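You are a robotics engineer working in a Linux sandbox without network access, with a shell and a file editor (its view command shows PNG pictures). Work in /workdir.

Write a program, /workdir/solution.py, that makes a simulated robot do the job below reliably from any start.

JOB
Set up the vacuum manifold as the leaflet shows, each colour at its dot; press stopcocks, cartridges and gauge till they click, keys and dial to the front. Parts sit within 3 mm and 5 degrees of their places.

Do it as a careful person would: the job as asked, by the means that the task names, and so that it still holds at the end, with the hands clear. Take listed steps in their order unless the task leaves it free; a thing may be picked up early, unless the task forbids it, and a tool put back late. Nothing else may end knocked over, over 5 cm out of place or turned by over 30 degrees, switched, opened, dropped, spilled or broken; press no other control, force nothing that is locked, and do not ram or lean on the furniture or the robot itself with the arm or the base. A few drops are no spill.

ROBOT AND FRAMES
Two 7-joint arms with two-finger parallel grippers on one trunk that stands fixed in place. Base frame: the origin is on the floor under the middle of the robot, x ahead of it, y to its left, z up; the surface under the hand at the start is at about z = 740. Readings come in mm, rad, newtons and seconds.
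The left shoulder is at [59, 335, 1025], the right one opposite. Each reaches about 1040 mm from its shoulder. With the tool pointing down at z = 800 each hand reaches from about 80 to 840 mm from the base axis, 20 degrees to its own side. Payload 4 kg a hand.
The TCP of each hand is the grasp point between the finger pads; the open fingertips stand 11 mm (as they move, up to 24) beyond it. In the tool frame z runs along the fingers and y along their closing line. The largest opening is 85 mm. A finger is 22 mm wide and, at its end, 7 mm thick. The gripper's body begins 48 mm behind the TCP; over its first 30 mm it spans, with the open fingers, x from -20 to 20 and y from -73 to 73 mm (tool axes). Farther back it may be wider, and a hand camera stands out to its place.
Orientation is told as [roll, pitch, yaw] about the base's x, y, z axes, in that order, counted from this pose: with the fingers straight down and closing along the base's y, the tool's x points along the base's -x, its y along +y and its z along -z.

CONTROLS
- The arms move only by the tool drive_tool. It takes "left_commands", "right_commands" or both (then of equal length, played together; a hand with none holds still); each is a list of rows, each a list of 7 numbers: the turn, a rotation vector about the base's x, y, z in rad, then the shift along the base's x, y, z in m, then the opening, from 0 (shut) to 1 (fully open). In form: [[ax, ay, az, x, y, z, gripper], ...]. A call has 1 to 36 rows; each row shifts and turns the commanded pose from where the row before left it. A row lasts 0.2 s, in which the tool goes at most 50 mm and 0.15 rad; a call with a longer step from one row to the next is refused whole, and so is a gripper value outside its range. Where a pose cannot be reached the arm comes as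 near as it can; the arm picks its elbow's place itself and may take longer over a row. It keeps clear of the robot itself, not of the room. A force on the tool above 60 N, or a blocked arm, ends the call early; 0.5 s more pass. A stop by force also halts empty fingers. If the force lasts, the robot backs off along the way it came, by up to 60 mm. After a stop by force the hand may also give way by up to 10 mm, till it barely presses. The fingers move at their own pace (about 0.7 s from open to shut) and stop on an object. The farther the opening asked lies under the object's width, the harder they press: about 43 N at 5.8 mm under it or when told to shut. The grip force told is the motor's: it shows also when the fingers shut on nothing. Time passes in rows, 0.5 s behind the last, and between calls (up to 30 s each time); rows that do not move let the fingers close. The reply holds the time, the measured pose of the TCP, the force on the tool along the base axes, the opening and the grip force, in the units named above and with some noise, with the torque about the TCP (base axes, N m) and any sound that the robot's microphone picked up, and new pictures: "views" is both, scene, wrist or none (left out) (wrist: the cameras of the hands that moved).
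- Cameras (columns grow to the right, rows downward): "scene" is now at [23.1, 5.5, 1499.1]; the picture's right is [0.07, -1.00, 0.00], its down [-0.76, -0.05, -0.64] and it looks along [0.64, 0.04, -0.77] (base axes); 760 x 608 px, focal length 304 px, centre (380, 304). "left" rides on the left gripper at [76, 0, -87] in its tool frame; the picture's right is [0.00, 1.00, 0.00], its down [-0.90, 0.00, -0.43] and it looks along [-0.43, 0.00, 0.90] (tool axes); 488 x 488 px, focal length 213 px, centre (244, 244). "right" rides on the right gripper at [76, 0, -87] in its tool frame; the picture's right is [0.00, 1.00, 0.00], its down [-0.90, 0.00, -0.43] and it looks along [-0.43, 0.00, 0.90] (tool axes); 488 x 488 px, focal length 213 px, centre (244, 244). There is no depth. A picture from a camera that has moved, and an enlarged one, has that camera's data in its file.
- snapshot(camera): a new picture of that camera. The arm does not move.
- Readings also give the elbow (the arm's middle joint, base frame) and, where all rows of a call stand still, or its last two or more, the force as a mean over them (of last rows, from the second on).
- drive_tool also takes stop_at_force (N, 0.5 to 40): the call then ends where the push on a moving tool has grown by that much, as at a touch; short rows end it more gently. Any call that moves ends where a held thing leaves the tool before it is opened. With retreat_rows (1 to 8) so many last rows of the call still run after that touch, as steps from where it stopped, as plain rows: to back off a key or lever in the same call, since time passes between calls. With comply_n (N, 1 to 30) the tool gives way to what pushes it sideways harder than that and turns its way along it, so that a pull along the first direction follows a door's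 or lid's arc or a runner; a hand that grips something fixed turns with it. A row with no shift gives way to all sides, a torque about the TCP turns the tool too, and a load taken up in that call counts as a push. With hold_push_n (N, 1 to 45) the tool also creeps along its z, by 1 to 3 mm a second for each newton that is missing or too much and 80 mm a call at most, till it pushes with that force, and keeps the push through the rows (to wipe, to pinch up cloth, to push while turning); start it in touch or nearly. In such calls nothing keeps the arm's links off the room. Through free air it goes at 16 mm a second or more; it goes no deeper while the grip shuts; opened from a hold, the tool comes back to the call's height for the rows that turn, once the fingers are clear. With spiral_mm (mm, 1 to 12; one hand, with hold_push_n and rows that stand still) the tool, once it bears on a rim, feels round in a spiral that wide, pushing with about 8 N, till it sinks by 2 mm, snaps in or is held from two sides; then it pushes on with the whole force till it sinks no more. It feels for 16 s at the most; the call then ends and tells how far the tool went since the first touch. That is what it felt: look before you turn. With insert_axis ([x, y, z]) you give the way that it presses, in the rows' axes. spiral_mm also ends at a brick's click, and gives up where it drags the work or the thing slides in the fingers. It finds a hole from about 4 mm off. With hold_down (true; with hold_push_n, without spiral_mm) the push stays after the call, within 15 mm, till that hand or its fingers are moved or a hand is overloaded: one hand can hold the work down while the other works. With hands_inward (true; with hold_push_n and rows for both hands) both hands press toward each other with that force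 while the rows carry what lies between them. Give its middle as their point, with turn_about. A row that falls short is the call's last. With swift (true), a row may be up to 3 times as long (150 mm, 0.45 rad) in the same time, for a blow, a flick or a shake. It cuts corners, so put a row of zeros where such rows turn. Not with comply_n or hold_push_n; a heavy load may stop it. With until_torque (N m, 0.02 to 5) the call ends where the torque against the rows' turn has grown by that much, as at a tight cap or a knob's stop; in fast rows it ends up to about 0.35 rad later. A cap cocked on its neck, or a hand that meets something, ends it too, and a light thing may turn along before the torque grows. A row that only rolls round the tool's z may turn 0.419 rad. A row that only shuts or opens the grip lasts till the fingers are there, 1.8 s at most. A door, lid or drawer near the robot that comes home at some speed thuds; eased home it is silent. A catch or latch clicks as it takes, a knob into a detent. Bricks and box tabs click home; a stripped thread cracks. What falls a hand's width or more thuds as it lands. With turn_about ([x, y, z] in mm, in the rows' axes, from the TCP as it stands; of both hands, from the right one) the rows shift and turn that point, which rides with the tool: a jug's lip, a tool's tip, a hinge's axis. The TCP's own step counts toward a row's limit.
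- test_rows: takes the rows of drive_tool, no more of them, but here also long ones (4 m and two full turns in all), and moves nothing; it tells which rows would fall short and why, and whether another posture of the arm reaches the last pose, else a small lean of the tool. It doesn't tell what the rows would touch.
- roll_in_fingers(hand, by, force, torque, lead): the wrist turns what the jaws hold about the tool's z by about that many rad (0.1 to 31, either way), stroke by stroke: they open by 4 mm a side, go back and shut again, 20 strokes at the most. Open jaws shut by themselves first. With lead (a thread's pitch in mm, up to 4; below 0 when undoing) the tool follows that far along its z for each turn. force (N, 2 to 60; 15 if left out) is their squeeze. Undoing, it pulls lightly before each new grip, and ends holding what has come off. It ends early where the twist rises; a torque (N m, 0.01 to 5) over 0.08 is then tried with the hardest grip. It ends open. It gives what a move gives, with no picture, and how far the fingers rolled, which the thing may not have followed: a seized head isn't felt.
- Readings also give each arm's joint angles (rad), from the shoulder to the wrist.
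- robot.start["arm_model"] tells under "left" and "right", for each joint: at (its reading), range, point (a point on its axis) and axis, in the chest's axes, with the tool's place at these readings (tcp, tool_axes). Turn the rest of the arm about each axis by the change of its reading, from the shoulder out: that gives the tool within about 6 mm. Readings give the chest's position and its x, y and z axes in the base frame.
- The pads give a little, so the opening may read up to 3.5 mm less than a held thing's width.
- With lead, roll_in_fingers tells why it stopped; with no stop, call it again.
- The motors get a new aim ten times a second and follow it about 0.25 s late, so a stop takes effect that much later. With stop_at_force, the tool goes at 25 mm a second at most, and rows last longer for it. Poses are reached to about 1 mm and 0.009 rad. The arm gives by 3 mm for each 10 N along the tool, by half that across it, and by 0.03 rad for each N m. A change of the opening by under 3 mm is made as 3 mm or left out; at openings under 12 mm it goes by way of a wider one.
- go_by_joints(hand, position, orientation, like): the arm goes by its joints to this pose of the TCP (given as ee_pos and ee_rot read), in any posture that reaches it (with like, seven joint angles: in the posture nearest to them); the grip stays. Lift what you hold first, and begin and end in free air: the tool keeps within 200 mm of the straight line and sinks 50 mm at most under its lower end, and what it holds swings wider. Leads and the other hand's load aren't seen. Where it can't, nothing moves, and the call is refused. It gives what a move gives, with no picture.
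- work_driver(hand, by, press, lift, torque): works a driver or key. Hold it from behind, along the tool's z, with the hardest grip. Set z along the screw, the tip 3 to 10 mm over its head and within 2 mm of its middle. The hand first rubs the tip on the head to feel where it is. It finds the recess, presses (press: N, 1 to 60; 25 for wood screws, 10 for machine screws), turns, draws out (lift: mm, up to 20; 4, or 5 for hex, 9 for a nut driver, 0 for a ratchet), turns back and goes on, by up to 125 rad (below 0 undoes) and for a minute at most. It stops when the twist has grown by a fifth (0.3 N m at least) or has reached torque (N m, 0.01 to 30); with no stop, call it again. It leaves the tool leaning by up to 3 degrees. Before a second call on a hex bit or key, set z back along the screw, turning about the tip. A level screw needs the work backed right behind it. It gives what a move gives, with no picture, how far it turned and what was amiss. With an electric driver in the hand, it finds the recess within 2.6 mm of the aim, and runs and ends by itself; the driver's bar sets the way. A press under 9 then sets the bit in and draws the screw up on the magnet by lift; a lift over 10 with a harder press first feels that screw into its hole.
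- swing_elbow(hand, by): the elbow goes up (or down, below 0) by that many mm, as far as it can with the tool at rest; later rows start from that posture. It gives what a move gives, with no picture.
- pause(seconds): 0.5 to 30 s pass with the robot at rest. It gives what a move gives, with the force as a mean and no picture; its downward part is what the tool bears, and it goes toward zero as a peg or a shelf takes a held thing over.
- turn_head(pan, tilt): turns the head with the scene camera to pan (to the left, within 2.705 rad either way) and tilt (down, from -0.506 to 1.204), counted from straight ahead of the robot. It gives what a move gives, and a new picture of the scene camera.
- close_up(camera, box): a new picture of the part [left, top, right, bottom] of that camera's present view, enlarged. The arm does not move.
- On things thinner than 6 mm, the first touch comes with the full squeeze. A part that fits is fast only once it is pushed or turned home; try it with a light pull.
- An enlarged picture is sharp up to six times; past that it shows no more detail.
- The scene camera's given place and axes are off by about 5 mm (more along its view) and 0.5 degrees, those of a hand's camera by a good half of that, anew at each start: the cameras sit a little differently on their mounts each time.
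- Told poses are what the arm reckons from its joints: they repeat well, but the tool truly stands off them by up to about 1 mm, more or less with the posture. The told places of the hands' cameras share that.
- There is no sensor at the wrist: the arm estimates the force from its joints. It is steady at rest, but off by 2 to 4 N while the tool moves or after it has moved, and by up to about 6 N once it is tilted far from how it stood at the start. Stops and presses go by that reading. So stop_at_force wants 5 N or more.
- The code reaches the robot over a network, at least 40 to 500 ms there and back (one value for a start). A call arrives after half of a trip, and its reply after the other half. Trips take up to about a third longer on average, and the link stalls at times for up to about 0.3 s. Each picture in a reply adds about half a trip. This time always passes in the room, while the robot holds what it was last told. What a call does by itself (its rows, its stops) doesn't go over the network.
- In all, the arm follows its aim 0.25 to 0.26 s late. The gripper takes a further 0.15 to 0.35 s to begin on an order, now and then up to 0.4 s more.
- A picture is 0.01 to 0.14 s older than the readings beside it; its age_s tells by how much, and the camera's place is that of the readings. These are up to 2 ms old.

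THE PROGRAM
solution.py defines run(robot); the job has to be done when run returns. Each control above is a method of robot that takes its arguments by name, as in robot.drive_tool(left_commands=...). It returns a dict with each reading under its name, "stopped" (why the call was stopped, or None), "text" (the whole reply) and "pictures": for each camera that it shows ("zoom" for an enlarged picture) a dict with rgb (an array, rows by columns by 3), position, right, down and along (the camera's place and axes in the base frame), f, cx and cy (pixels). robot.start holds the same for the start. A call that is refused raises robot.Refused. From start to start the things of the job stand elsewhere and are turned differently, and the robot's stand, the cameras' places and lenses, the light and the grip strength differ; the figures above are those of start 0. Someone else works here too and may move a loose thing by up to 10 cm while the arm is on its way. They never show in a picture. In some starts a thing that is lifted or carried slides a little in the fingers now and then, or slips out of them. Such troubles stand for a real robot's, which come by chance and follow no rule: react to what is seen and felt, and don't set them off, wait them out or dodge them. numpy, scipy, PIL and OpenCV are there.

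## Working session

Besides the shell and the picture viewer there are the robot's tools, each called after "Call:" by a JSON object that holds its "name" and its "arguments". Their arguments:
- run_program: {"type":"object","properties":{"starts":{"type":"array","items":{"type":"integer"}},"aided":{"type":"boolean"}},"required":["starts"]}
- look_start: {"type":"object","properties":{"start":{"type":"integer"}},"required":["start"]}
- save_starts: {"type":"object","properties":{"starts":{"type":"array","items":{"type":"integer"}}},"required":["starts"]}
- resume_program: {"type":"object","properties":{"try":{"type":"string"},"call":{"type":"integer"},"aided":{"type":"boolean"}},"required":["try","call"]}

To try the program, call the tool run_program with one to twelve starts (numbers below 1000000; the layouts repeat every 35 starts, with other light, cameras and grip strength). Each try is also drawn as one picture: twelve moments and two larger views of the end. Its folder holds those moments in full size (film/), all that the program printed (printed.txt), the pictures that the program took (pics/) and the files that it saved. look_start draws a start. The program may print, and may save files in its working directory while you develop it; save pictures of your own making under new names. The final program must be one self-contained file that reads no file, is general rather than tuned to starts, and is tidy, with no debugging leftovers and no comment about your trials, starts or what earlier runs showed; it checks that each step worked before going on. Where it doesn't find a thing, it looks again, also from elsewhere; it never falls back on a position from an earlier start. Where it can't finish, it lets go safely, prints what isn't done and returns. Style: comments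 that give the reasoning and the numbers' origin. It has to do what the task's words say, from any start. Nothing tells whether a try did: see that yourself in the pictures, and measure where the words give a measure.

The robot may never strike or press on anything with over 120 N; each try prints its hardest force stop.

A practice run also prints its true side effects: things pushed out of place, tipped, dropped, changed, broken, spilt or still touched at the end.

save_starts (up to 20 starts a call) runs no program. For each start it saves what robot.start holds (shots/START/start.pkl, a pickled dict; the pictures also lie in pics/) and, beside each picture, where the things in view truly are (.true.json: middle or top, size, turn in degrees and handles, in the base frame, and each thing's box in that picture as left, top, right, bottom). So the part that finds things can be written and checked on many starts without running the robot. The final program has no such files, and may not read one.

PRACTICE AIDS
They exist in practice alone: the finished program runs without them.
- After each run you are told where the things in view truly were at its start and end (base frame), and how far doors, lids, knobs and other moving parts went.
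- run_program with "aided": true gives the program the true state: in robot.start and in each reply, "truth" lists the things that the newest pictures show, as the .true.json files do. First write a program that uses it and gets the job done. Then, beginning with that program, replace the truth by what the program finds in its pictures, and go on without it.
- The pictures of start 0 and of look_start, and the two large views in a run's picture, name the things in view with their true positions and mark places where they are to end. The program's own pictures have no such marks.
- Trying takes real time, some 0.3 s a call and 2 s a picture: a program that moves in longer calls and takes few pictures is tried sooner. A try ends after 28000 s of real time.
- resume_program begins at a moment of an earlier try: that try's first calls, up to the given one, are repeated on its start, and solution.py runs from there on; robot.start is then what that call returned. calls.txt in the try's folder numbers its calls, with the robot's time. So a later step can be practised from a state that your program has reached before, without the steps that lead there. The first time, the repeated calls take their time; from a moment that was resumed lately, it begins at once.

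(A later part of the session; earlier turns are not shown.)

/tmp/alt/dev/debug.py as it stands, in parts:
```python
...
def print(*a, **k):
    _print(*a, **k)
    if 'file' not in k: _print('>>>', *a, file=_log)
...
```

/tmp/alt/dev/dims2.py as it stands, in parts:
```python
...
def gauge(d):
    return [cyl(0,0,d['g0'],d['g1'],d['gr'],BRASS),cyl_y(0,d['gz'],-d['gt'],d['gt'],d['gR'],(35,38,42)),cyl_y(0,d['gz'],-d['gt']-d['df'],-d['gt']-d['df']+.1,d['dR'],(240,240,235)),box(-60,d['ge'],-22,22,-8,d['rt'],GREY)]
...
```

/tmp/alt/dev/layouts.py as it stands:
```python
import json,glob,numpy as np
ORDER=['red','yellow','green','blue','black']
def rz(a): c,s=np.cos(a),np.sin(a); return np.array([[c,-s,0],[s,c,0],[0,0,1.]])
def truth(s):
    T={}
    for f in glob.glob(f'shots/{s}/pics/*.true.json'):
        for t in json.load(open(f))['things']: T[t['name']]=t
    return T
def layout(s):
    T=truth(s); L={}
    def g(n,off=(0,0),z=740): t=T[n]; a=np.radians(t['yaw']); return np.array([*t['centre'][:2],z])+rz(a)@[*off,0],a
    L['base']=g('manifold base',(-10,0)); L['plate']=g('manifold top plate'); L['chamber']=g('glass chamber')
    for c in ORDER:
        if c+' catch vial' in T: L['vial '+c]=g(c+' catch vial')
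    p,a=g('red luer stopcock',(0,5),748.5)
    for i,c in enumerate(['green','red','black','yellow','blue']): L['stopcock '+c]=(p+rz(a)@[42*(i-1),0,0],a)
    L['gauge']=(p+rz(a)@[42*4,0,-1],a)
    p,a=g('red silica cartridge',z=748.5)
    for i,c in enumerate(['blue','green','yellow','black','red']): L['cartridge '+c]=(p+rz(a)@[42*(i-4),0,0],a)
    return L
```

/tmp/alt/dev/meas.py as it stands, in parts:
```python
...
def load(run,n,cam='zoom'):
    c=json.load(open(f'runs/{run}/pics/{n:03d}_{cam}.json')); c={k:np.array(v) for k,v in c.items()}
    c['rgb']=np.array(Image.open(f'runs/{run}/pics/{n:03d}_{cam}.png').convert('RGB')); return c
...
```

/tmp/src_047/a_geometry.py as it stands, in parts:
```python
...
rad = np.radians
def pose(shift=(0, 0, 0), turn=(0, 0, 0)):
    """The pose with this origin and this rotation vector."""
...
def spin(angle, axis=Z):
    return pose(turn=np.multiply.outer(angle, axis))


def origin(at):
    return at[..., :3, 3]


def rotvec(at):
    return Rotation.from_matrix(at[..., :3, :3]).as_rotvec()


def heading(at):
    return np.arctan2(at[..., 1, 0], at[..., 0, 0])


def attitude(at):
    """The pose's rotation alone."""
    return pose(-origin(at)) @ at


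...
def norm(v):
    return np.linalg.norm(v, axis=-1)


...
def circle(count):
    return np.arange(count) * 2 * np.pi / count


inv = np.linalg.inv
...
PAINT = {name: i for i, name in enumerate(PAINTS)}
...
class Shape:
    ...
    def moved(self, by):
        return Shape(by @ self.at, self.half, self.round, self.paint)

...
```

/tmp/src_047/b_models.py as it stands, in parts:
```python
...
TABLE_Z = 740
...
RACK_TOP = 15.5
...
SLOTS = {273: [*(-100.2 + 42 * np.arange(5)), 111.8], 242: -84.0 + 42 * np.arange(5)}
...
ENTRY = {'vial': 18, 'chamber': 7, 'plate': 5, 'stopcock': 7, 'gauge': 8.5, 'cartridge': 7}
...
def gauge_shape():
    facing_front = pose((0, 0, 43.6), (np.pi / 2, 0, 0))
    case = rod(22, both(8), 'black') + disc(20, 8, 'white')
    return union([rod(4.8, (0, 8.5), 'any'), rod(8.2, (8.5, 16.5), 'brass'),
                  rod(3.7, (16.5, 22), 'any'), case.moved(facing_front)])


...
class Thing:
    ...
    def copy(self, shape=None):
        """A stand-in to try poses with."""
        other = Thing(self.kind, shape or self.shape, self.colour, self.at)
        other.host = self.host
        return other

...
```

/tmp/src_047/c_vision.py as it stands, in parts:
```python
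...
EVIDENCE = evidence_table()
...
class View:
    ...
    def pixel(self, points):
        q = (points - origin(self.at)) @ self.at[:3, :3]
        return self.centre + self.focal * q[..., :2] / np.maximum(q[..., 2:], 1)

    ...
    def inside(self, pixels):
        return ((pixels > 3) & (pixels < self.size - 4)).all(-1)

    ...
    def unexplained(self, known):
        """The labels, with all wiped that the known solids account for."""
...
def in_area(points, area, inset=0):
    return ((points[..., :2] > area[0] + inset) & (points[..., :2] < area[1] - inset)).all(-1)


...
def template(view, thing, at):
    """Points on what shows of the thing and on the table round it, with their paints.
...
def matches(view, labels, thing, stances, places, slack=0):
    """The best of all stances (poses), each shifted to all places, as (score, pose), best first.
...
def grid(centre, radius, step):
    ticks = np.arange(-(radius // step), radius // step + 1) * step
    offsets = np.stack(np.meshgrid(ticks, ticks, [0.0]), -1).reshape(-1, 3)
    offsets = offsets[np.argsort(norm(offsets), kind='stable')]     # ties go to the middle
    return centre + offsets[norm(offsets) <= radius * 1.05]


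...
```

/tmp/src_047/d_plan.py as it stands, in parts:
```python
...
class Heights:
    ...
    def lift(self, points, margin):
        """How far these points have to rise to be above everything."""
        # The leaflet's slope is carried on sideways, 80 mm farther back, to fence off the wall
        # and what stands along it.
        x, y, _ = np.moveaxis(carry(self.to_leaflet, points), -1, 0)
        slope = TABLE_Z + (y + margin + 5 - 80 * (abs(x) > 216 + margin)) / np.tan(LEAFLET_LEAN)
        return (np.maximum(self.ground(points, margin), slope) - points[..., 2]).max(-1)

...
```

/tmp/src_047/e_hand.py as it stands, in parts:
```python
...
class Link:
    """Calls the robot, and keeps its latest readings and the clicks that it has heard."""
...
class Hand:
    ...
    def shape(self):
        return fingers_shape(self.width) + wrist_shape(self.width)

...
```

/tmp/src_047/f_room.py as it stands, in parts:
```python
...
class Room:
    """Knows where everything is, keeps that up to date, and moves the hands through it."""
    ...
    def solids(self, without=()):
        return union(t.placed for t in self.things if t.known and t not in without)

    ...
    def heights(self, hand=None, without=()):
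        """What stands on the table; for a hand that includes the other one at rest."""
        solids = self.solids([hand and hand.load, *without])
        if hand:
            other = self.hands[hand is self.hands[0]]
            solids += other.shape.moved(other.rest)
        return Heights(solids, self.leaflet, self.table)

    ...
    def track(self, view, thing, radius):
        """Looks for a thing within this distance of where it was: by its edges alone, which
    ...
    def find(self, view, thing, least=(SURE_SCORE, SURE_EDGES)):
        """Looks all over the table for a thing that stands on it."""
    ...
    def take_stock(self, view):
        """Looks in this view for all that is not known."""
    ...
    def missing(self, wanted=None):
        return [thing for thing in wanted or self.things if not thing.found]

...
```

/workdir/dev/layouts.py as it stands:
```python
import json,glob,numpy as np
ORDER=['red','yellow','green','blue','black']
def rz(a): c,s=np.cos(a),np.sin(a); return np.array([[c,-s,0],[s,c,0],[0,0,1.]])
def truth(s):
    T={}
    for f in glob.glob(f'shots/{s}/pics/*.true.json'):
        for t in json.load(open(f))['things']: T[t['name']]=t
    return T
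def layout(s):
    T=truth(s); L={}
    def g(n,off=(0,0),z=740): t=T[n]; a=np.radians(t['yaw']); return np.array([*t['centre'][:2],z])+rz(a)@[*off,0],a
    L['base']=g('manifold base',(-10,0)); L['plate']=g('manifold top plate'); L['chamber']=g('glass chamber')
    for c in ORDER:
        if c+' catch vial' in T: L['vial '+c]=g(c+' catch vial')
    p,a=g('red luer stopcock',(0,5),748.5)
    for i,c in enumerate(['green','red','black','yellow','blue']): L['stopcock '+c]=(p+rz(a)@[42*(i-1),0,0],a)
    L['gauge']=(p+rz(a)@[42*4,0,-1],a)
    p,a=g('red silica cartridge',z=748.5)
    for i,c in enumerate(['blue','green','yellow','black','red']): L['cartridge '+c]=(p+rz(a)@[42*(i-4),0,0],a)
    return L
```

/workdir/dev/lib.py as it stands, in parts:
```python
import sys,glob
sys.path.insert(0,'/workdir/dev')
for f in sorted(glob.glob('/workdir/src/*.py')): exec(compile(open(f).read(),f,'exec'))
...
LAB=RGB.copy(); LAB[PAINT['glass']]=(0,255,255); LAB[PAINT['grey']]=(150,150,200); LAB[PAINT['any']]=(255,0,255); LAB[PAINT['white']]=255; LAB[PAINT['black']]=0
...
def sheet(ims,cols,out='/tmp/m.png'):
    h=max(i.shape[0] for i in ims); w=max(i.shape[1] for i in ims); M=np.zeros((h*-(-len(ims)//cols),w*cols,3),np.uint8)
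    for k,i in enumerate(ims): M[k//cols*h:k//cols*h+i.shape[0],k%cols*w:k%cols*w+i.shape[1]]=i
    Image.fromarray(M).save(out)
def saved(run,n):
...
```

View /tmp/m.png

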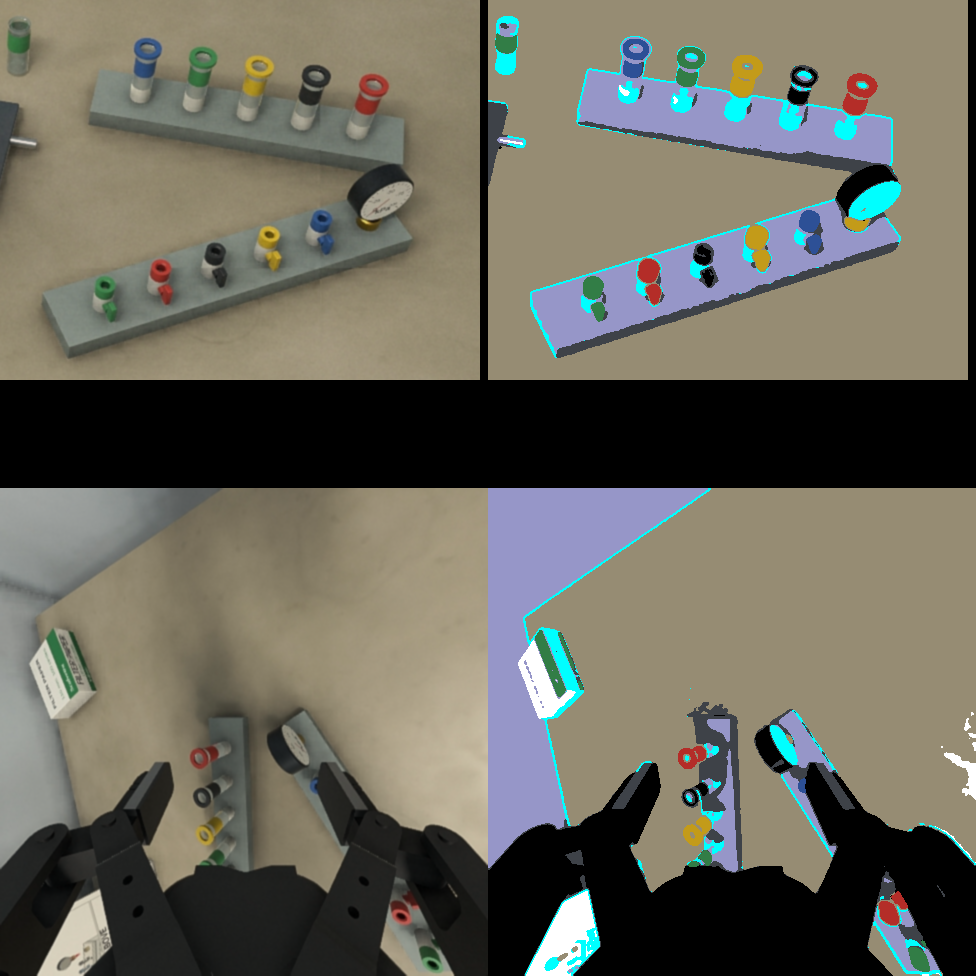

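```bash
cd /workdir && cat > /tmp/r.py <<'EOF'
import sys; sys.path.insert(0,'/workdir/dev')
from lib import *
v,room=saved('047_start74',43)
for t in (room.base,room.plate,room.leaflet): room.find(v,t)
rack=room.racks[0]
slot=pose((SLOTS[273][-1],0,RACK_TOP-ENTRY['gauge']))
bare=rack.copy(rack.shape+room.gauge.shape.moved(slot))
places = grid(np.append(room.table.mean(0), TABLE_Z), 800, 6)
places = places[in_area(places, room.table) & v.inside(v.pixel(places))]
places = places[room.heights().lift(places[:, None], 2) < 1]
labels=v.unexplained(room.solids())
true=pose((570.7,-107.5,740),rad(-62)*Z)
print(matches(v,labels,bare,[attitude(true)],grid(origin(true),8,1))[0])
st=spin(circle(60))
r=matches(v,labels,bare,st,places,4.8)
for s,at in r[:25]: print(round(s,2),origin(at),np.degrees(heading(at)).round())
print([ (i,round(s,2),origin(at),np.degrees(heading(at)).round()) for i,(s,at) in enumerate(r) if norm(origin(at)-origin(true))<15][:8])
for c in (places.mean(0),origin(true)):
    p,paint=template(v,bare,pose(c)@attitude(true)); print([list(PAINT)[k] for k in paint[:12]])
    q=np.rint(v.pixel(origin(true)+p)).astype(int)
    w=EVIDENCE[paint,labels[q[:,1],q[:,0]]]
    print({list(PAINT)[k]:w[paint==k].mean().round(2) for k in set(paint)})
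EOF
python3 /tmp/r.py
```

```text
(np.float64(0.661428587777274), array([[   0.47,    0.88,    0.  ,  568.7 ],
       [  -0.88,    0.47,    0.  , -113.5 ],
       [   0.  ,    0.  ,    1.  ,  740.  ],
       [   0.  ,    0.  ,    0.  ,    1.  ]]))
0.76 [ 726.5 -226.   740. ] 168.0
0.75 [ 732.5 -220.   740. ] 168.0
0.74 [ 726.5 -232.   740. ] 168.0
0.74 [ 696.5 -280.   740. ] 138.0
0.73 [ 726.5 -232.   740. ] 162.0
0.73 [ 690.5 -292.   740. ] 132.0
0.73 [ 720.5 -238.   740. ] 162.0
0.72 [ 720.5 -244.   740. ] 156.0
0.71 [ 708.5 -274.   740. ] 144.0
0.71 [ 726.5 -220.   740. ] 174.0
0.7 [ 726.5 -214.   740. ] 174.0
0.7 [ 726.5 -202.   740. ] 180.0
0.7 [ 720.5 -256.   740. ] 156.0
0.69 [ 732.5 -220.   740. ] 174.0
0.69 [ 654.5 -214.   740. ] 138.0
0.69 [ 660.5 -202.   740. ] 144.0
0.69 [ 726.5 -244.   740. ] 162.0
0.69 [ 720.5 -250.   740. ] 156.0
0.69 [ 570.5 -112.   740. ] -66.0
0.69 [ 726.5 -208.   740. ] 180.0
0.69 [ 726.5 -190.   740. ] -174.0
0.68 [ 702.5 -286.   740. ] 138.0
0.68 [ 714.5 -262.   740. ] 150.0
0.67 [ 714.5 -250.   740. ] 156.0
0.67 [ 714.5 -256.   740. ] 150.0
[(18, np.float64(0.69), array([ 570.5, -112. ,  740. ]), np.float64(-66.0)), (33, np.float64(0.66), array([ 576.5, -112. ,  740. ]), np.float64(-66.0)), (44, np.float64(0.65), array([ 570.5, -106. ,  740. ]), np.float64(-66.0)), (50, np.float64(0.64), array([ 564.5, -112. ,  740. ]), np.float64(-60.0)), (55, np.float64(0.63), array([ 582.5, -106. ,  740. ]), np.float64(-72.0)), (56, np.float64(0.63), array([ 576.5, -106. ,  740. ]), np.float64(-66.0)), (75, np.float64(0.62), array([ 582.5, -100. ,  740. ]), np.float64(-72.0)), (82, np.float64(0.62), array([ 558.5, -106. ,  740. ]), np.float64(-60.0))]
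['table', 'black', 'white', 'grey', 'brass', 'table', 'black', 'white', 'grey', 'brass', 'table', 'black']
{'table': np.float32(-0.57), 'black': np.float32(0.29), 'white': np.float32(0.07), 'grey': np.float32(0.77), 'brass': np.float32(0.21)}
['table', 'black', 'white', 'grey', 'brass', 'table', 'black', 'white', 'grey', 'brass', 'table', 'black']
{'table': np.float32(-0.07), 'black': np.float32(0.5), 'white': np.float32(-0.04), 'grey': np.float32(0.84), 'brass': np.float32(0.21)}
```

```bash
cd /workdir && cat dev/tstock.py; ls runs | cut -d_ -f1 | uniq -c | tr '\n' ' '
```

```text
from lib import *
from layouts import layout
import os,time,pickle,re
os.chdir('/workdir')
class Rb: Refused=Exception; start=pickle.load(open('/workdir/shots/0/start.pkl','rb'))
for spec in sys.argv[1:]:
    run,*n=spec.split(':'); s=int(run.split('start')[1])%35; L=layout(s)
    n=int(n[0]) if n else min(int(os.path.basename(f)[:3]) for f in glob.glob(f'runs/{run}/ov/*.pkl'))
    v,old=saved(run,n); room=Room(Link(Rb)); t0=time.time()
    if n>11:
        for t,o in zip(room.things,old.things):
            if t.kind not in PUSH_FITS+('rack',): t.at,t.found=o.at,o.found
    room.take_stock(v); off=(origin(room.base.at)-L['base'][0])*(n<=11); out=[]
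    for t in room.things:
        k=' '.join(t.name.split()[::-1])
        if not t.found: out.append(f'{t.name} MISSING')
        elif k in L: e=norm((origin(t.at)-L[k][0]-off)[:2]); out.append(f'{t.kind[0]}{e:.0f}'+(' WRONG' if e>9 else ''))
        elif t.kind=='rack': out.append(f'R{room.trial(v,t,level(t.at),3)[0]:.2f}')
    print(spec,f'{time.time()-t0:.0f}s',*out,flush=True)
      1 002       1 003       1 004       1 005       1 006       1 007       1 008       1 009       1 010       1 011       7 012       1 013       1 014       1 015       1 016       1 017       1 018       1 019       1 020       1 021       4 022       6 023       1 025       1 026       1 027       1 028       1 029       1 030       1 031       1 032       1 033       1 034       1 035       1 036       1 037       4 038       1 039       4 040       6 041       6 042       7 043      10 044      10 045      10 046      10 047 
```

```bash
cd /workdir && cat > dev/trank.py <<'EOF'
import sys; sys.path.insert(0,'/workdir/dev')
import lib
from lib import *
import os,time,pickle,re
class Rb: Refused=Exception; start=pickle.load(open('/workdir/shots/0/start.pkl','rb'))
out=[]
def search(view, labels, thing, stances, places, step):
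    leads = []
    N=5 if thing.small else 30
    for _, at in matches(view, labels, thing, stances, places, 0.8 * step):
        if all(norm(origin(at) - origin(lead)) > 15 or norm(rotvec(at @ inv(lead))) > 0.3 for lead in leads):
            leads.append(at)
            if len(leads)==N: break
    turns = spin(rad(sorted(np.arange(-6, 7, 1.5), key=abs) if not thing.small else [0]))
    r=[matches(view, labels, thing, turns @ attitude(at), grid(origin(at), 2 * step, 1))[0] for at in leads]
    b=max(r,key=lambda x:x[0])
    same=[norm(origin(at)-origin(b[1]))<12 and (thing.kind=='chamber' or (thing.kind=='rack' and thing.size<250) or norm(rotvec(at@inv(b[1])))<0.2) for s,at in r]
    k=min(i for i,(s,at) in enumerate(r) if same[i] and s>b[0]-0.1)
    out.append(f"{thing.kind[:2]}#{k}:{b[0]:.2f}/{max([s for (s,_),m in zip(r,same) if not m],default=-1):.2f}")
    return b
lib.search=search
for d in sorted(sum((glob.glob(f'/workdir/runs/{r}*') for r in sys.argv[1:]),[])):
    txt=open(d+'/log.txt').read().split('== survey')[2]
    n=int(re.findall(r'^(\d+) close_up',txt,re.M)[5])
    v,old=saved(os.path.basename(d),n); room=Room(Link(Rb)); room.table=old.table; t0=time.time(); out.clear()
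    room.things=[t for t in room.things if t.kind!='vial']
    room.take_stock(v)
    print(os.path.basename(d),f'{time.time()-t0:.0f}s',*out,*[t.name for t in room.missing()],flush=True)
EOF
(timeout 560 python3 dev/trank.py 047 045 > /tmp/a.txt 2>&1 &) ; timeout 560 python3 dev/trank.py 046 044 > /tmp/b.txt 2>&1; cat /tmp/a.txt /tmp/b.txt
```

```text
045_start35 29s ba#0:0.77/0.26 pl#0:0.82/0.34 le#0:0.78/0.51 ra#0:0.84/0.72 ra#0:0.87/0.54 ch#0:0.89/0.56
045_start39 28s ba#0:0.74/0.35 pl#0:0.70/0.21 le#0:0.80/0.54 ra#6:0.71/0.47 ra#0:0.92/0.70 ch#1:0.81/0.69
045_start40 29s ba#0:0.77/0.28 pl#0:0.67/0.25 le#0:0.74/0.45 ra#4:0.63/0.52 ra#0:0.95/0.70 ch#1:0.58/0.40
045_start41 31s ba#0:0.74/0.32 pl#0:0.59/0.26 le#0:0.73/0.54 ra#0:0.76/0.57 ra#0:0.86/0.67 ch#0:0.86/0.64
045_start42 33s ba#0:0.76/0.31 pl#0:0.67/0.27 le#0:0.78/0.49 ra#0:0.79/0.71 ra#0:0.84/0.55 ch#0:0.91/0.71
045_start43 36s ba#0:0.75/0.29 pl#0:0.73/0.20 le#0:0.66/0.48 ra#0:0.75/0.59 ra#0:0.85/0.56 ch#0:0.87/0.76
045_start44 32s ba#0:0.70/0.35 pl#0:0.76/0.34 le#0:0.77/0.52 ra#0:0.64/0.48 ra#0:0.85/0.70 ch#0:0.83/0.74
045_start45 33s ba#0:0.71/0.28 pl#0:0.73/0.17 le#0:0.78/0.39 ra#0:0.83/0.71 ra#0:0.89/0.57 ch#0:0.81/0.44
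045_start46 34s ba#0:0.73/0.32 pl#0:0.74/0.18 le#0:0.78/0.54 ra#0:0.84/0.64 ra#0:0.89/0.56 ch#0:0.88/0.69
045_start7 38s ba#0:0.72/0.28 pl#0:0.59/0.20 le#0:0.69/0.49 ra#0:0.79/0.63 ra#0:0.83/0.62 ch#0:0.86/0.69
047_start48 32s ba#0:0.75/0.31 pl#0:0.72/0.20 le#0:0.72/0.43 ra#0:0.67/0.47 ra#0:0.89/0.59 ch#0:0.86/0.78
047_start50 33s ba#0:0.75/0.26 pl#0:0.62/0.19 le#0:0.75/0.54 ra#0:0.75/0.67 ra#0:0.88/0.69 ch#0:0.83/0.72
047_start70 35s ba#0:0.76/0.14 pl#0:0.83/0.31 le#0:0.80/0.51 ra#0:0.80/0.74 ra#0:0.90/0.66 ch#0:0.84/0.52
047_start71 34s ba#0:0.71/0.25 pl#0:0.65/0.20 le#0:0.74/0.53 ra#0:0.82/0.66 ra#0:0.92/0.64 ch#0:0.81/0.16
047_start72 35s ba#0:0.77/0.23 pl#0:0.71/0.22 le#0:0.78/0.50 ra#0:0.80/0.67 ra#0:0.91/0.64 ch#0:0.77/0.45
047_start73 32s ba#0:0.68/0.34 pl#0:0.74/0.19 le#0:0.70/0.49 ra#0:0.75/0.72 ra#0:0.87/0.67 ch#0:0.82/0.42
044_start17 28s ba#0:0.77/0.22 pl#0:0.82/0.34 le#0:0.70/0.51 ra#0:0.75/0.68 ra#0:0.87/0.67 ch#0:0.87/0.61
044_start36 28s ba#0:0.76/0.24 pl#0:0.63/0.18 le#0:0.76/0.53 ra#0:0.81/0.62 ra#0:0.91/0.65 ch#0:0.80/0.03
044_start37 29s ba#0:0.77/0.22 pl#0:0.75/0.21 le#0:0.77/0.47 ra#0:0.70/0.69 ra#0:0.88/0.57 ch#0:0.77/0.47
044_start38 32s ba#0:0.73/0.32 pl#0:0.76/0.17 le#0:0.77/0.63 ra#0:0.77/0.66 ra#0:0.85/0.65 ch#0:0.78/0.54
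044_start4 32s ba#0:0.70/0.35 pl#0:0.78/0.24 le#0:0.80/0.56 ra#4:0.72/0.47 ra#0:0.92/0.64 ch#0:0.81/0.70
044_start43 32s ba#0:0.80/0.31 pl#0:0.72/0.21 le#0:0.63/0.49 ra#0:0.77/0.65 ra#0:0.85/0.55 ch#0:0.82/0.77
044_start45 34s ba#0:0.71/0.29 pl#0:0.73/0.23 le#0:0.75/0.42 ra#0:0.84/0.67 ra#0:0.89/0.65 ch#0:0.80/0.39
044_start49 32s ba#0:0.78/0.31 pl#0:0.70/0.19 le#0:0.80/0.54 ra#0:0.73/0.53 ra#0:0.89/0.71 ch#0:0.82/0.70
044_start7 33s ba#0:0.75/0.29 pl#0:0.60/0.22 le#0:0.72/0.48 ra#0:0.80/0.71 ra#0:0.88/0.62 ch#0:0.84/0.70
044_start9 37s ba#0:0.68/0.37 pl#0:0.78/0.37 le#0:0.74/0.52 ra#3:0.58/0.46 ra#0:0.84/0.59 ch#0:0.85/0.69
046_start47 34s ba#0:0.79/0.29 pl#0:0.82/0.21 le#0:0.75/0.53 ra#0:0.79/0.66 ra#0:0.88/0.57 ch#0:0.70/0.43
046_start48 33s ba#0:0.76/0.31 pl#0:0.73/0.22 le#0:0.74/0.44 ra#0:0.70/0.50 ra#0:0.87/0.58 ch#0:0.86/0.71
046_start50 36s ba#0:0.73/0.28 pl#0:0.62/0.21 le#0:0.76/0.54 ra#0:0.78/0.65 ra#0:0.89/0.59 ch#0:0.88/0.46
046_start51 35s ba#0:0.78/0.24 pl#0:0.77/0.18 le#0:0.74/0.46 ra#0:0.75/0.53 ra#0:0.94/0.75 ch#0:0.69/0.48
046_start52 35s ba#0:0.71/0.23 pl#0:0.64/0.18 le#0:0.65/0.49 ra#0:0.76/0.67 ra#0:0.86/0.66 ch#0:0.87/0.59
046_start53 32s ba#0:0.75/0.33 pl#0:0.76/0.21 le#0:0.71/0.47 ra#0:0.78/0.61 ra#0:0.91/0.77 ch#0:0.82/0.61
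```

```bash
cd /workdir && cat > dev/track.py <<'EOF'
import sys; sys.path.insert(0,'/workdir/dev')
import lib
from lib import *
import os,time,pickle,re
class Rb: Refused=Exception; start=pickle.load(open('/workdir/shots/0/start.pkl','rb'))
def ranked(view, labels, thing, stances, places, step, true):
    leads = []
    for _, at in matches(view, labels, thing, stances, places, 0.8 * step):
        if all(norm(origin(at) - origin(lead)) > 15 or norm(rotvec(at @ inv(lead))) > 0.3 for lead in leads):
            leads.append(at)
            if len(leads)==12: break
    turns = spin(rad(sorted(np.arange(-6, 7, 1.5), key=abs)))
    r=[matches(view, labels, thing, turns @ attitude(at), grid(origin(at), 2 * step, 1))[0] for at in leads]
    b=max(r,key=lambda x:x[0])
    same=[norm(origin(at)-origin(true))<15 and norm(rotvec(at@inv(true)))<0.1 for s,at in r]
    k=min([i for i,(s,at) in enumerate(r) if same[i]],default=99)
    return f"#{k} {b[0]:.2f}/{max([s for (s,_),m in zip(r,same) if not m],default=-1):.2f} e{norm(origin(b[1])-origin(true)):.0f},{np.degrees(norm(rotvec(b[1]@inv(true)))):.0f}"
for name in sys.argv[1:]:
    d='/workdir/runs/'+name
    txt=open(d+'/log.txt').read().split('== survey')[2]
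    n=int(re.findall(r'^(\d+) close_up',txt,re.M)[5])
    v,old=saved(name,n); room=Room(Link(Rb)); room.table=old.table
    later=[int(os.path.basename(f)[:3]) for f in sorted(glob.glob(d+'/ov/*.pkl'))]; m=min(k for k in later if k>n)
    st=pickle.load(open(f'{d}/ov/{m:03d}.pkl','rb'))['things']
    for t,(at,h) in list(zip(room.things,st))[:3]: t.at,t.found=at,True
    true=st[3][0] if st[3][0] is not None else pose((570.7,-107.5,740),rad(-63)*Z)
    rack=room.racks[0]; slot=pose((SLOTS[273][-1],0,RACK_TOP-ENTRY['gauge']))
    places = grid(np.append(room.table.mean(0), TABLE_Z), 800, 6)
    places = places[in_area(places, room.table) & v.inside(v.pixel(places))]
    places = places[room.heights().lift(places[:, None], 2) < 1]
    labels=v.unexplained(room.solids()); out=[]
    for mute in ((),('white',),('white','brass')):
        g=gauge_shape(); g.paint[np.isin(g.paint,[PAINT[p] for p in mute])]=PAINT['any']
        out.append(ranked(v,labels,rack.copy(rack.shape+g.moved(slot)),spin(circle(60)),places,6,true))
    print(name,*out,sep=' | ',flush=True)
EOF
(timeout 560 python3 dev/track.py 047_start74 045_start39 045_start40 044_start4 044_start9 047_start73 044_start37 047_start70 047_start79 047_start75 047_start76 047_start71 047_start72 047_start48 047_start50 > /tmp/a.txt 2>&1 &) ; timeout 560 python3 dev/track.py 045_start41 045_start42 045_start43 045_start44 045_start45 045_start46 044_start17 044_start38 044_start49 046_start47 046_start51 046_start52 046_start53 046_start54 046_start77 046_start78 > /tmp/b.txt 2>&1; sleep 5; cat /tmp/a.txt /tmp/b.txt
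```

```text
047_start74 | #5 0.69/0.37 e3,2 | #1 0.75/0.53 e4,3 | #99 0.53/0.53 e97,170
045_start39 | #6 0.65/0.47 e8,4 | #4 0.75/0.52 e4,2 | #99 0.53/0.53 e96,170
045_start40 | #99 0.63/0.63 e152,5 | #99 0.66/0.66 e152,5 | #99 0.60/0.60 e150,6
044_start4 | #4 0.72/0.37 e4,2 | #1 0.79/0.37 e4,2 | #99 0.57/0.57 e97,171
044_start9 | #3 0.58/0.46 e2,1 | #2 0.59/0.52 e4,2 | #99 0.59/0.59 e36,43
047_start73 | #0 0.75/0.67 e7,3 | #0 0.76/0.64 e7,3 | #0 0.68/0.48 e3,1
044_start37 | #0 0.70/0.57 e6,3 | #0 0.73/0.63 e4,2 | #2 0.70/0.52 e1,0
047_start70 | #0 0.80/0.74 e5,3 | #0 0.80/0.69 e6,3 | #0 0.76/0.56 e3,2
047_start79 | #0 0.52/0.44 e5,2 | #1 0.54/0.50 e5,2 | #99 0.54/0.54 e98,170
047_start75 | #4 0.67/0.51 e4,2 | #0 0.70/0.55 e4,2 | #0 0.70/0.49 e4,2
047_start76 | #0 0.75/0.65 e2,1 | #0 0.81/0.72 e2,1 | #0 0.74/0.64 e2,1
047_start71 | #0 0.82/0.66 e5,3 | #0 0.84/0.65 e2,1 | #0 0.74/0.42 e2,1
047_start72 | #0 0.80/0.60 e4,2 | #0 0.80/0.56 e1,1 | #0 0.74/0.52 e1,1
047_start48 | #0 0.67/0.47 e3,1 | #0 0.67/0.35 e2,1 | #99 0.51/0.51 e99,172
047_start50 | #0 0.75/0.67 e2,1 | #0 0.77/0.60 e2,1 | #0 0.69/0.58 e2,0
045_start41 | #0 0.76/0.57 e1,1 | #0 0.75/0.59 e2,1 | #1 0.69/0.53 e1,1
045_start42 | #0 0.79/0.71 e5,3 | #0 0.78/0.70 e2,0 | #0 0.68/0.57 e2,0
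045_start43 | #0 0.75/0.70 e5,3 | #0 0.81/0.66 e5,3 | #0 0.74/0.54 e6,3
045_start44 | #0 0.64/0.48 e2,1 | #0 0.61/0.53 e2,1 | #99 0.55/0.55 e99,170
045_start45 | #0 0.83/0.71 e3,1 | #0 0.86/0.65 e1,0 | #0 0.76/0.47 e3,1
045_start46 | #0 0.84/0.64 e2,1 | #0 0.86/0.54 e2,1 | #0 0.74/0.48 e2,1
044_start17 | #0 0.75/0.68 e5,3 | #0 0.76/0.57 e6,3 | #99 0.49/0.49 e99,170
044_start38 | #0 0.77/0.66 e2,1 | #0 0.77/0.61 e5,2 | #0 0.73/0.52 e1,1
044_start49 | #0 0.73/0.53 e1,1 | #0 0.75/0.58 e2,1 | #10 0.71/0.51 e1,1
046_start47 | #0 0.79/0.74 e2,1 | #0 0.80/0.69 e4,2 | #0 0.75/0.52 e3,1
046_start51 | #0 0.75/0.53 e3,2 | #0 0.78/0.58 e0,0 | #1 0.72/0.49 e0,0
046_start52 | #0 0.76/0.67 e5,3 | #0 0.73/0.55 e3,1 | #99 0.49/0.49 e96,169
046_start53 | #0 0.78/0.61 e0,0 | #0 0.77/0.59 e6,3 | #0 0.73/0.52 e0,0
046_start54 | #0 0.78/0.65 e3,1 | #0 0.78/0.64 e1,0 | #0 0.73/0.52 e2,1
046_start77 | #0 0.80/0.71 e1,0 | #0 0.78/0.66 e3,1 | #0 0.72/0.53 e1,0
046_start78 | #0 0.78/0.62 e5,3 | #0 0.85/0.60 e3,1 | #0 0.80/0.54 e3,1
```

```bash
cd /workdir && grep -n -E "rack|== survey|snapshot" runs/045_start40/log.txt | head -24 | cut -c1-150; grep -n -E "rack|== survey|snapshot" runs/047_start79/log.txt | head -14 | cut -c1-150; python3 - <<'EOF'
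import sys; sys.path.insert(0,'/workdir/dev')
from lib import *
import re
ims=[]
for name in ('045_start40','047_start79'):
    txt=open(f'/workdir/runs/{name}/log.txt').read().split('== survey')[2]
    n=int(re.findall(r'^(\d+) close_up',txt,re.M)[5])
    v,room=saved(name,n)
    c=v.pixel(np.array([620,-250,740.])).astype(int); x0,y0=c-(250,200)
    ims+=[np.clip(v.rgb[y0:y0+380,x0:x0+500],0,255).astype(np.uint8),LAB[v.labels[y0:y0+380,x0:x0+500]].astype(np.uint8)]
sheet(ims,2)
EOF
```

```text
10:== survey cpu0
23:   search rack 24122 0.65 [ 544.5 -247.   740. ]
24:   fit rack q0.67 d [-4.6 -1.1 -0. ] [0.  0.  2.7] at [ 539.9 -248.1  740. ] -67.8 
25:   fit rack q0.83 d [ 0.3 -0.7 -0.1] [0.  0.  0.2] at [ 540.2 -248.8  739.9] -67.7 
26:   search rack 23703 0.95 [ 697.5 -225.   740. ]
27:   fit rack q0.55 d [-0.1 -0.3 -0. ] [ 0.   0.  -1.5] at [ 697.4 -225.3  740. ] -99.0 
28:   fit rack q0.83 d [ 1.3 -0.  -0.1] [0. 0. 0.] at [ 697.2 -225.4  739.9] -98.9 
79:== survey cpu21
92:   search rack 24688 0.54 [ 648.  -444.5  740. ]
93:   fit rack q0.36 d [-8.2 -6.2 -0. ] [ 0.   0.  -4.5] at [ 639.8 -450.7  740. ] 123.0 
94:   search rack 24688 0.95 [ 695.  -232.5  740. ]
95:   fit rack q0.55 d [-1.4 -0.2 -0. ] [ 0.   0.  -1.9] at [ 693.6 -232.7  740. ] -99.4 
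96:   fit rack q0.86 d [ 0.1 -0.7  0. ] [ 0.  0. -0.] at [ 693.7 -231.9  740. ] -99.4 
112:44 snapshot {'camera': 'right'}
113:   search rack 15780 0.21 [ 505.  -144.5  740. ]
114:   fit rack q0.22 d [ 2.   0.7 -0.1] [ 0.   0.  -4.1] at [ 507.  -143.8  739.9] -76.1 
120:50 snapshot {'camera': 'right'}
121:   search rack 9907 0.03 [215.  307.5 740. ]
123:52 snapshot {'camera': 'right'}
124:   search rack 5989 -0.02 [935.  715.5 740. ]
126:54 snapshot {'camera': 'right'}
127:   search rack 8226 0.00 [620.  213.5 740. ]
130:57 snapshot {'camera': 'right'}
131:   search rack 7328 0.06 [ 501.  -243.5  740. ]
10:== survey cpu0
23:   search rack 24158 0.53 [ 591.5 -214.5  740. ]
24:   fit rack q0.59 d [-3.1  3.1 -0. ] [0.  0.  1.7] at [ 588.4 -211.4  740. ] -77.8 
25:   fit rack q0.80 d [ 0.2 -1.  -0.1] [0.  0.  0.3] at [ 588.6 -212.4  739.9] -77.6 
26:   search rack 23740 0.84 [ 685.5 -253.5  740. ]
27:   fit rack q0.50 d [ 0.3 -0.3 -0. ] [0.  0.  0.8] at [ 685.8 -253.8  740. ] 89.3 
28:   fit rack q0.78 d [ 0.8 -0.2 -0.1] [0.  0.  0.2] at [ 685.1 -252.6  739.9] 89.4 
80:== survey cpu21
93:   search rack 24085 0.54 [ 586.5 -220.   740. ]
94:   fit rack q0.73 d [-4.1 -1.1 -0.1] [0.  0.  2.2] at [ 582.4 -221.1  739.9] -77.3 
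95:   fit rack q0.87 d [ 1.1 -1.  -0. ] [ 0.  0. -0.] at [ 582.  -220.7  740. ] -77.3 
96:   search rack 23666 0.84 [ 684.5 -260.   740. ]
97:   fit rack q0.53 d [-4.5 -1.5 -0.1] [ 0.   0.  -3.1] at [ 680.  -261.5  739.9] 89.9 
98:   fit rack q0.82 d [ 0.7 -0.7 -0.1] [ 0.   0.  -0.2] at [ 679.3 -260.7  739.9] 89.7 
```

View /tmp/m.png

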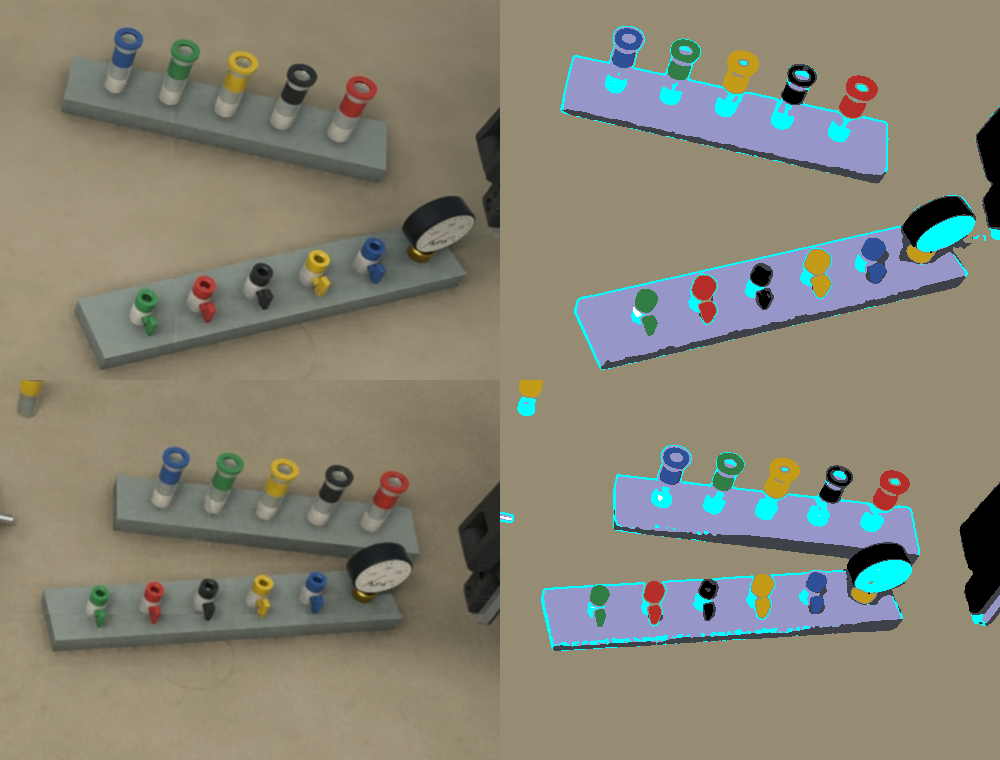

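```bash
cd /workdir && python3 - <<'EOF'
s=open('dev/track.py').read()
a=s.index("    for mute in"); b=s.index("    print(name")
s=s[:a]+'''    if name=='045_start40': true=pose((536.5,-256,740),rad(-68)*Z)
    for mute,k in (((),10),(('white',),10),((),25)):
        g=gauge_shape(); g.paint[np.isin(g.paint,[PAINT[p] for p in mute])]=PAINT['any']
        out.append(ranked(v,labels,rack.copy(rack.shape[[0]*k]+g.moved(slot)),spin(circle(60)),places,6,true))
'''+s[b:]
open('dev/track.py','w').write(s)
EOF
(timeout 560 python3 dev/track.py 047_start74 045_start39 045_start40 044_start4 044_start9 047_start73 044_start37 047_start70 047_start79 047_start75 047_start76 047_start71 047_start72 047_start48 047_start50 > /tmp/a.txt 2>&1 &) ; timeout 560 python3 dev/track.py 045_start41 045_start42 045_start43 045_start44 045_start45 045_start46 044_start17 044_start38 044_start49 046_start47 046_start51 046_start52 046_start53 046_start54 046_start77 046_start78 > /tmp/b.txt 2>&1; sleep 5; cat /tmp/a.txt /tmp/b.txt
```

```text
047_start74 | #0 0.68/0.38 e2,2 | #0 0.75/0.47 e4,0 | #0 0.68/0.47 e2,2
045_start39 | #0 0.65/0.47 e4,2 | #0 0.70/0.48 e1,1 | #0 0.68/0.39 e2,1
045_start40 | #0 0.64/0.42 e2,1 | #0 0.71/0.46 e1,1 | #0 0.65/0.53 e2,1
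044_start4 | #0 0.73/0.40 e1,0 | #0 0.77/0.50 e4,2 | #0 0.70/0.33 e1,0
044_start9 | #0 0.64/0.45 e2,1 | #0 0.67/0.46 e2,1 | #0 0.62/0.44 e2,1
047_start73 | #0 0.74/0.55 e2,1 | #0 0.71/0.46 e1,0 | #0 0.68/0.44 e5,3
044_start37 | #0 0.64/0.51 e2,0 | #0 0.74/0.50 e4,3 | #0 0.61/0.51 e4,2
047_start70 | #0 0.77/0.60 e2,1 | #0 0.77/0.57 e2,1 | #0 0.72/0.58 e2,1
047_start79 | #0 0.56/0.44 e4,2 | #0 0.62/0.51 e5,2 | #0 0.61/0.39 e5,2
047_start75 | #0 0.66/0.52 e1,1 | #0 0.72/0.53 e1,1 | #0 0.68/0.54 e1,1
047_start76 | #0 0.78/0.56 e2,1 | #0 0.81/0.51 e2,1 | #0 0.74/0.44 e2,1
047_start71 | #0 0.68/0.52 e2,1 | #0 0.76/0.52 e2,1 | #0 0.69/0.50 e5,3
047_start72 | #0 0.66/0.47 e2,1 | #0 0.75/0.50 e0,1 | #0 0.66/0.47 e7,4
047_start48 | #0 0.69/0.58 e3,1 | #0 0.71/0.51 e2,1 | #0 0.68/0.55 e3,1
047_start50 | #0 0.66/0.65 e4,1 | #0 0.75/0.61 e1,0 | #0 0.64/0.55 e3,1
045_start41 | #0 0.73/0.49 e5,2 | #0 0.75/0.60 e5,2 | #0 0.71/0.56 e5,2
045_start42 | #0 0.75/0.71 e3,1 | #0 0.75/0.52 e3,1 | #0 0.70/0.66 e1,0
045_start43 | #0 0.73/0.52 e3,1 | #0 0.83/0.52 e1,0 | #0 0.76/0.65 e1,0
045_start44 | #0 0.68/0.49 e1,1 | #0 0.68/0.53 e1,1 | #0 0.64/0.43 e5,2
045_start45 | #0 0.69/0.54 e3,1 | #0 0.74/0.52 e2,1 | #0 0.67/0.53 e2,0
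045_start46 | #0 0.70/0.47 e1,1 | #0 0.72/0.43 e1,1 | #0 0.68/0.57 e1,1
044_start17 | #0 0.72/0.56 e4,2 | #0 0.79/0.60 e4,2 | #0 0.73/0.57 e3,2
044_start38 | #0 0.75/0.50 e2,1 | #0 0.71/0.42 e1,1 | #0 0.68/0.45 e1,1
044_start49 | #0 0.70/0.44 e4,2 | #0 0.76/0.36 e2,1 | #0 0.73/0.45 e1,1
046_start47 | #0 0.76/0.63 e2,1 | #0 0.80/0.48 e1,1 | #0 0.76/0.63 e2,1
046_start51 | #0 0.73/0.53 e3,2 | #0 0.76/0.50 e3,2 | #0 0.73/0.52 e3,2
046_start52 | #0 0.71/0.60 e6,3 | #0 0.74/0.60 e6,3 | #0 0.71/0.64 e6,3
046_start53 | #0 0.68/0.51 e3,2 | #0 0.74/0.49 e1,0 | #0 0.67/0.47 e3,2
046_start54 | #0 0.74/0.62 e2,1 | #0 0.77/0.57 e1,0 | #0 0.74/0.56 e2,1
046_start77 | #0 0.77/0.59 e0,0 | #0 0.73/0.51 e1,0 | #0 0.71/0.54 e8,5
046_start78 | #0 0.75/0.55 e3,1 | #0 0.81/0.47 e3,1 | #0 0.77/0.57 e3,1
```

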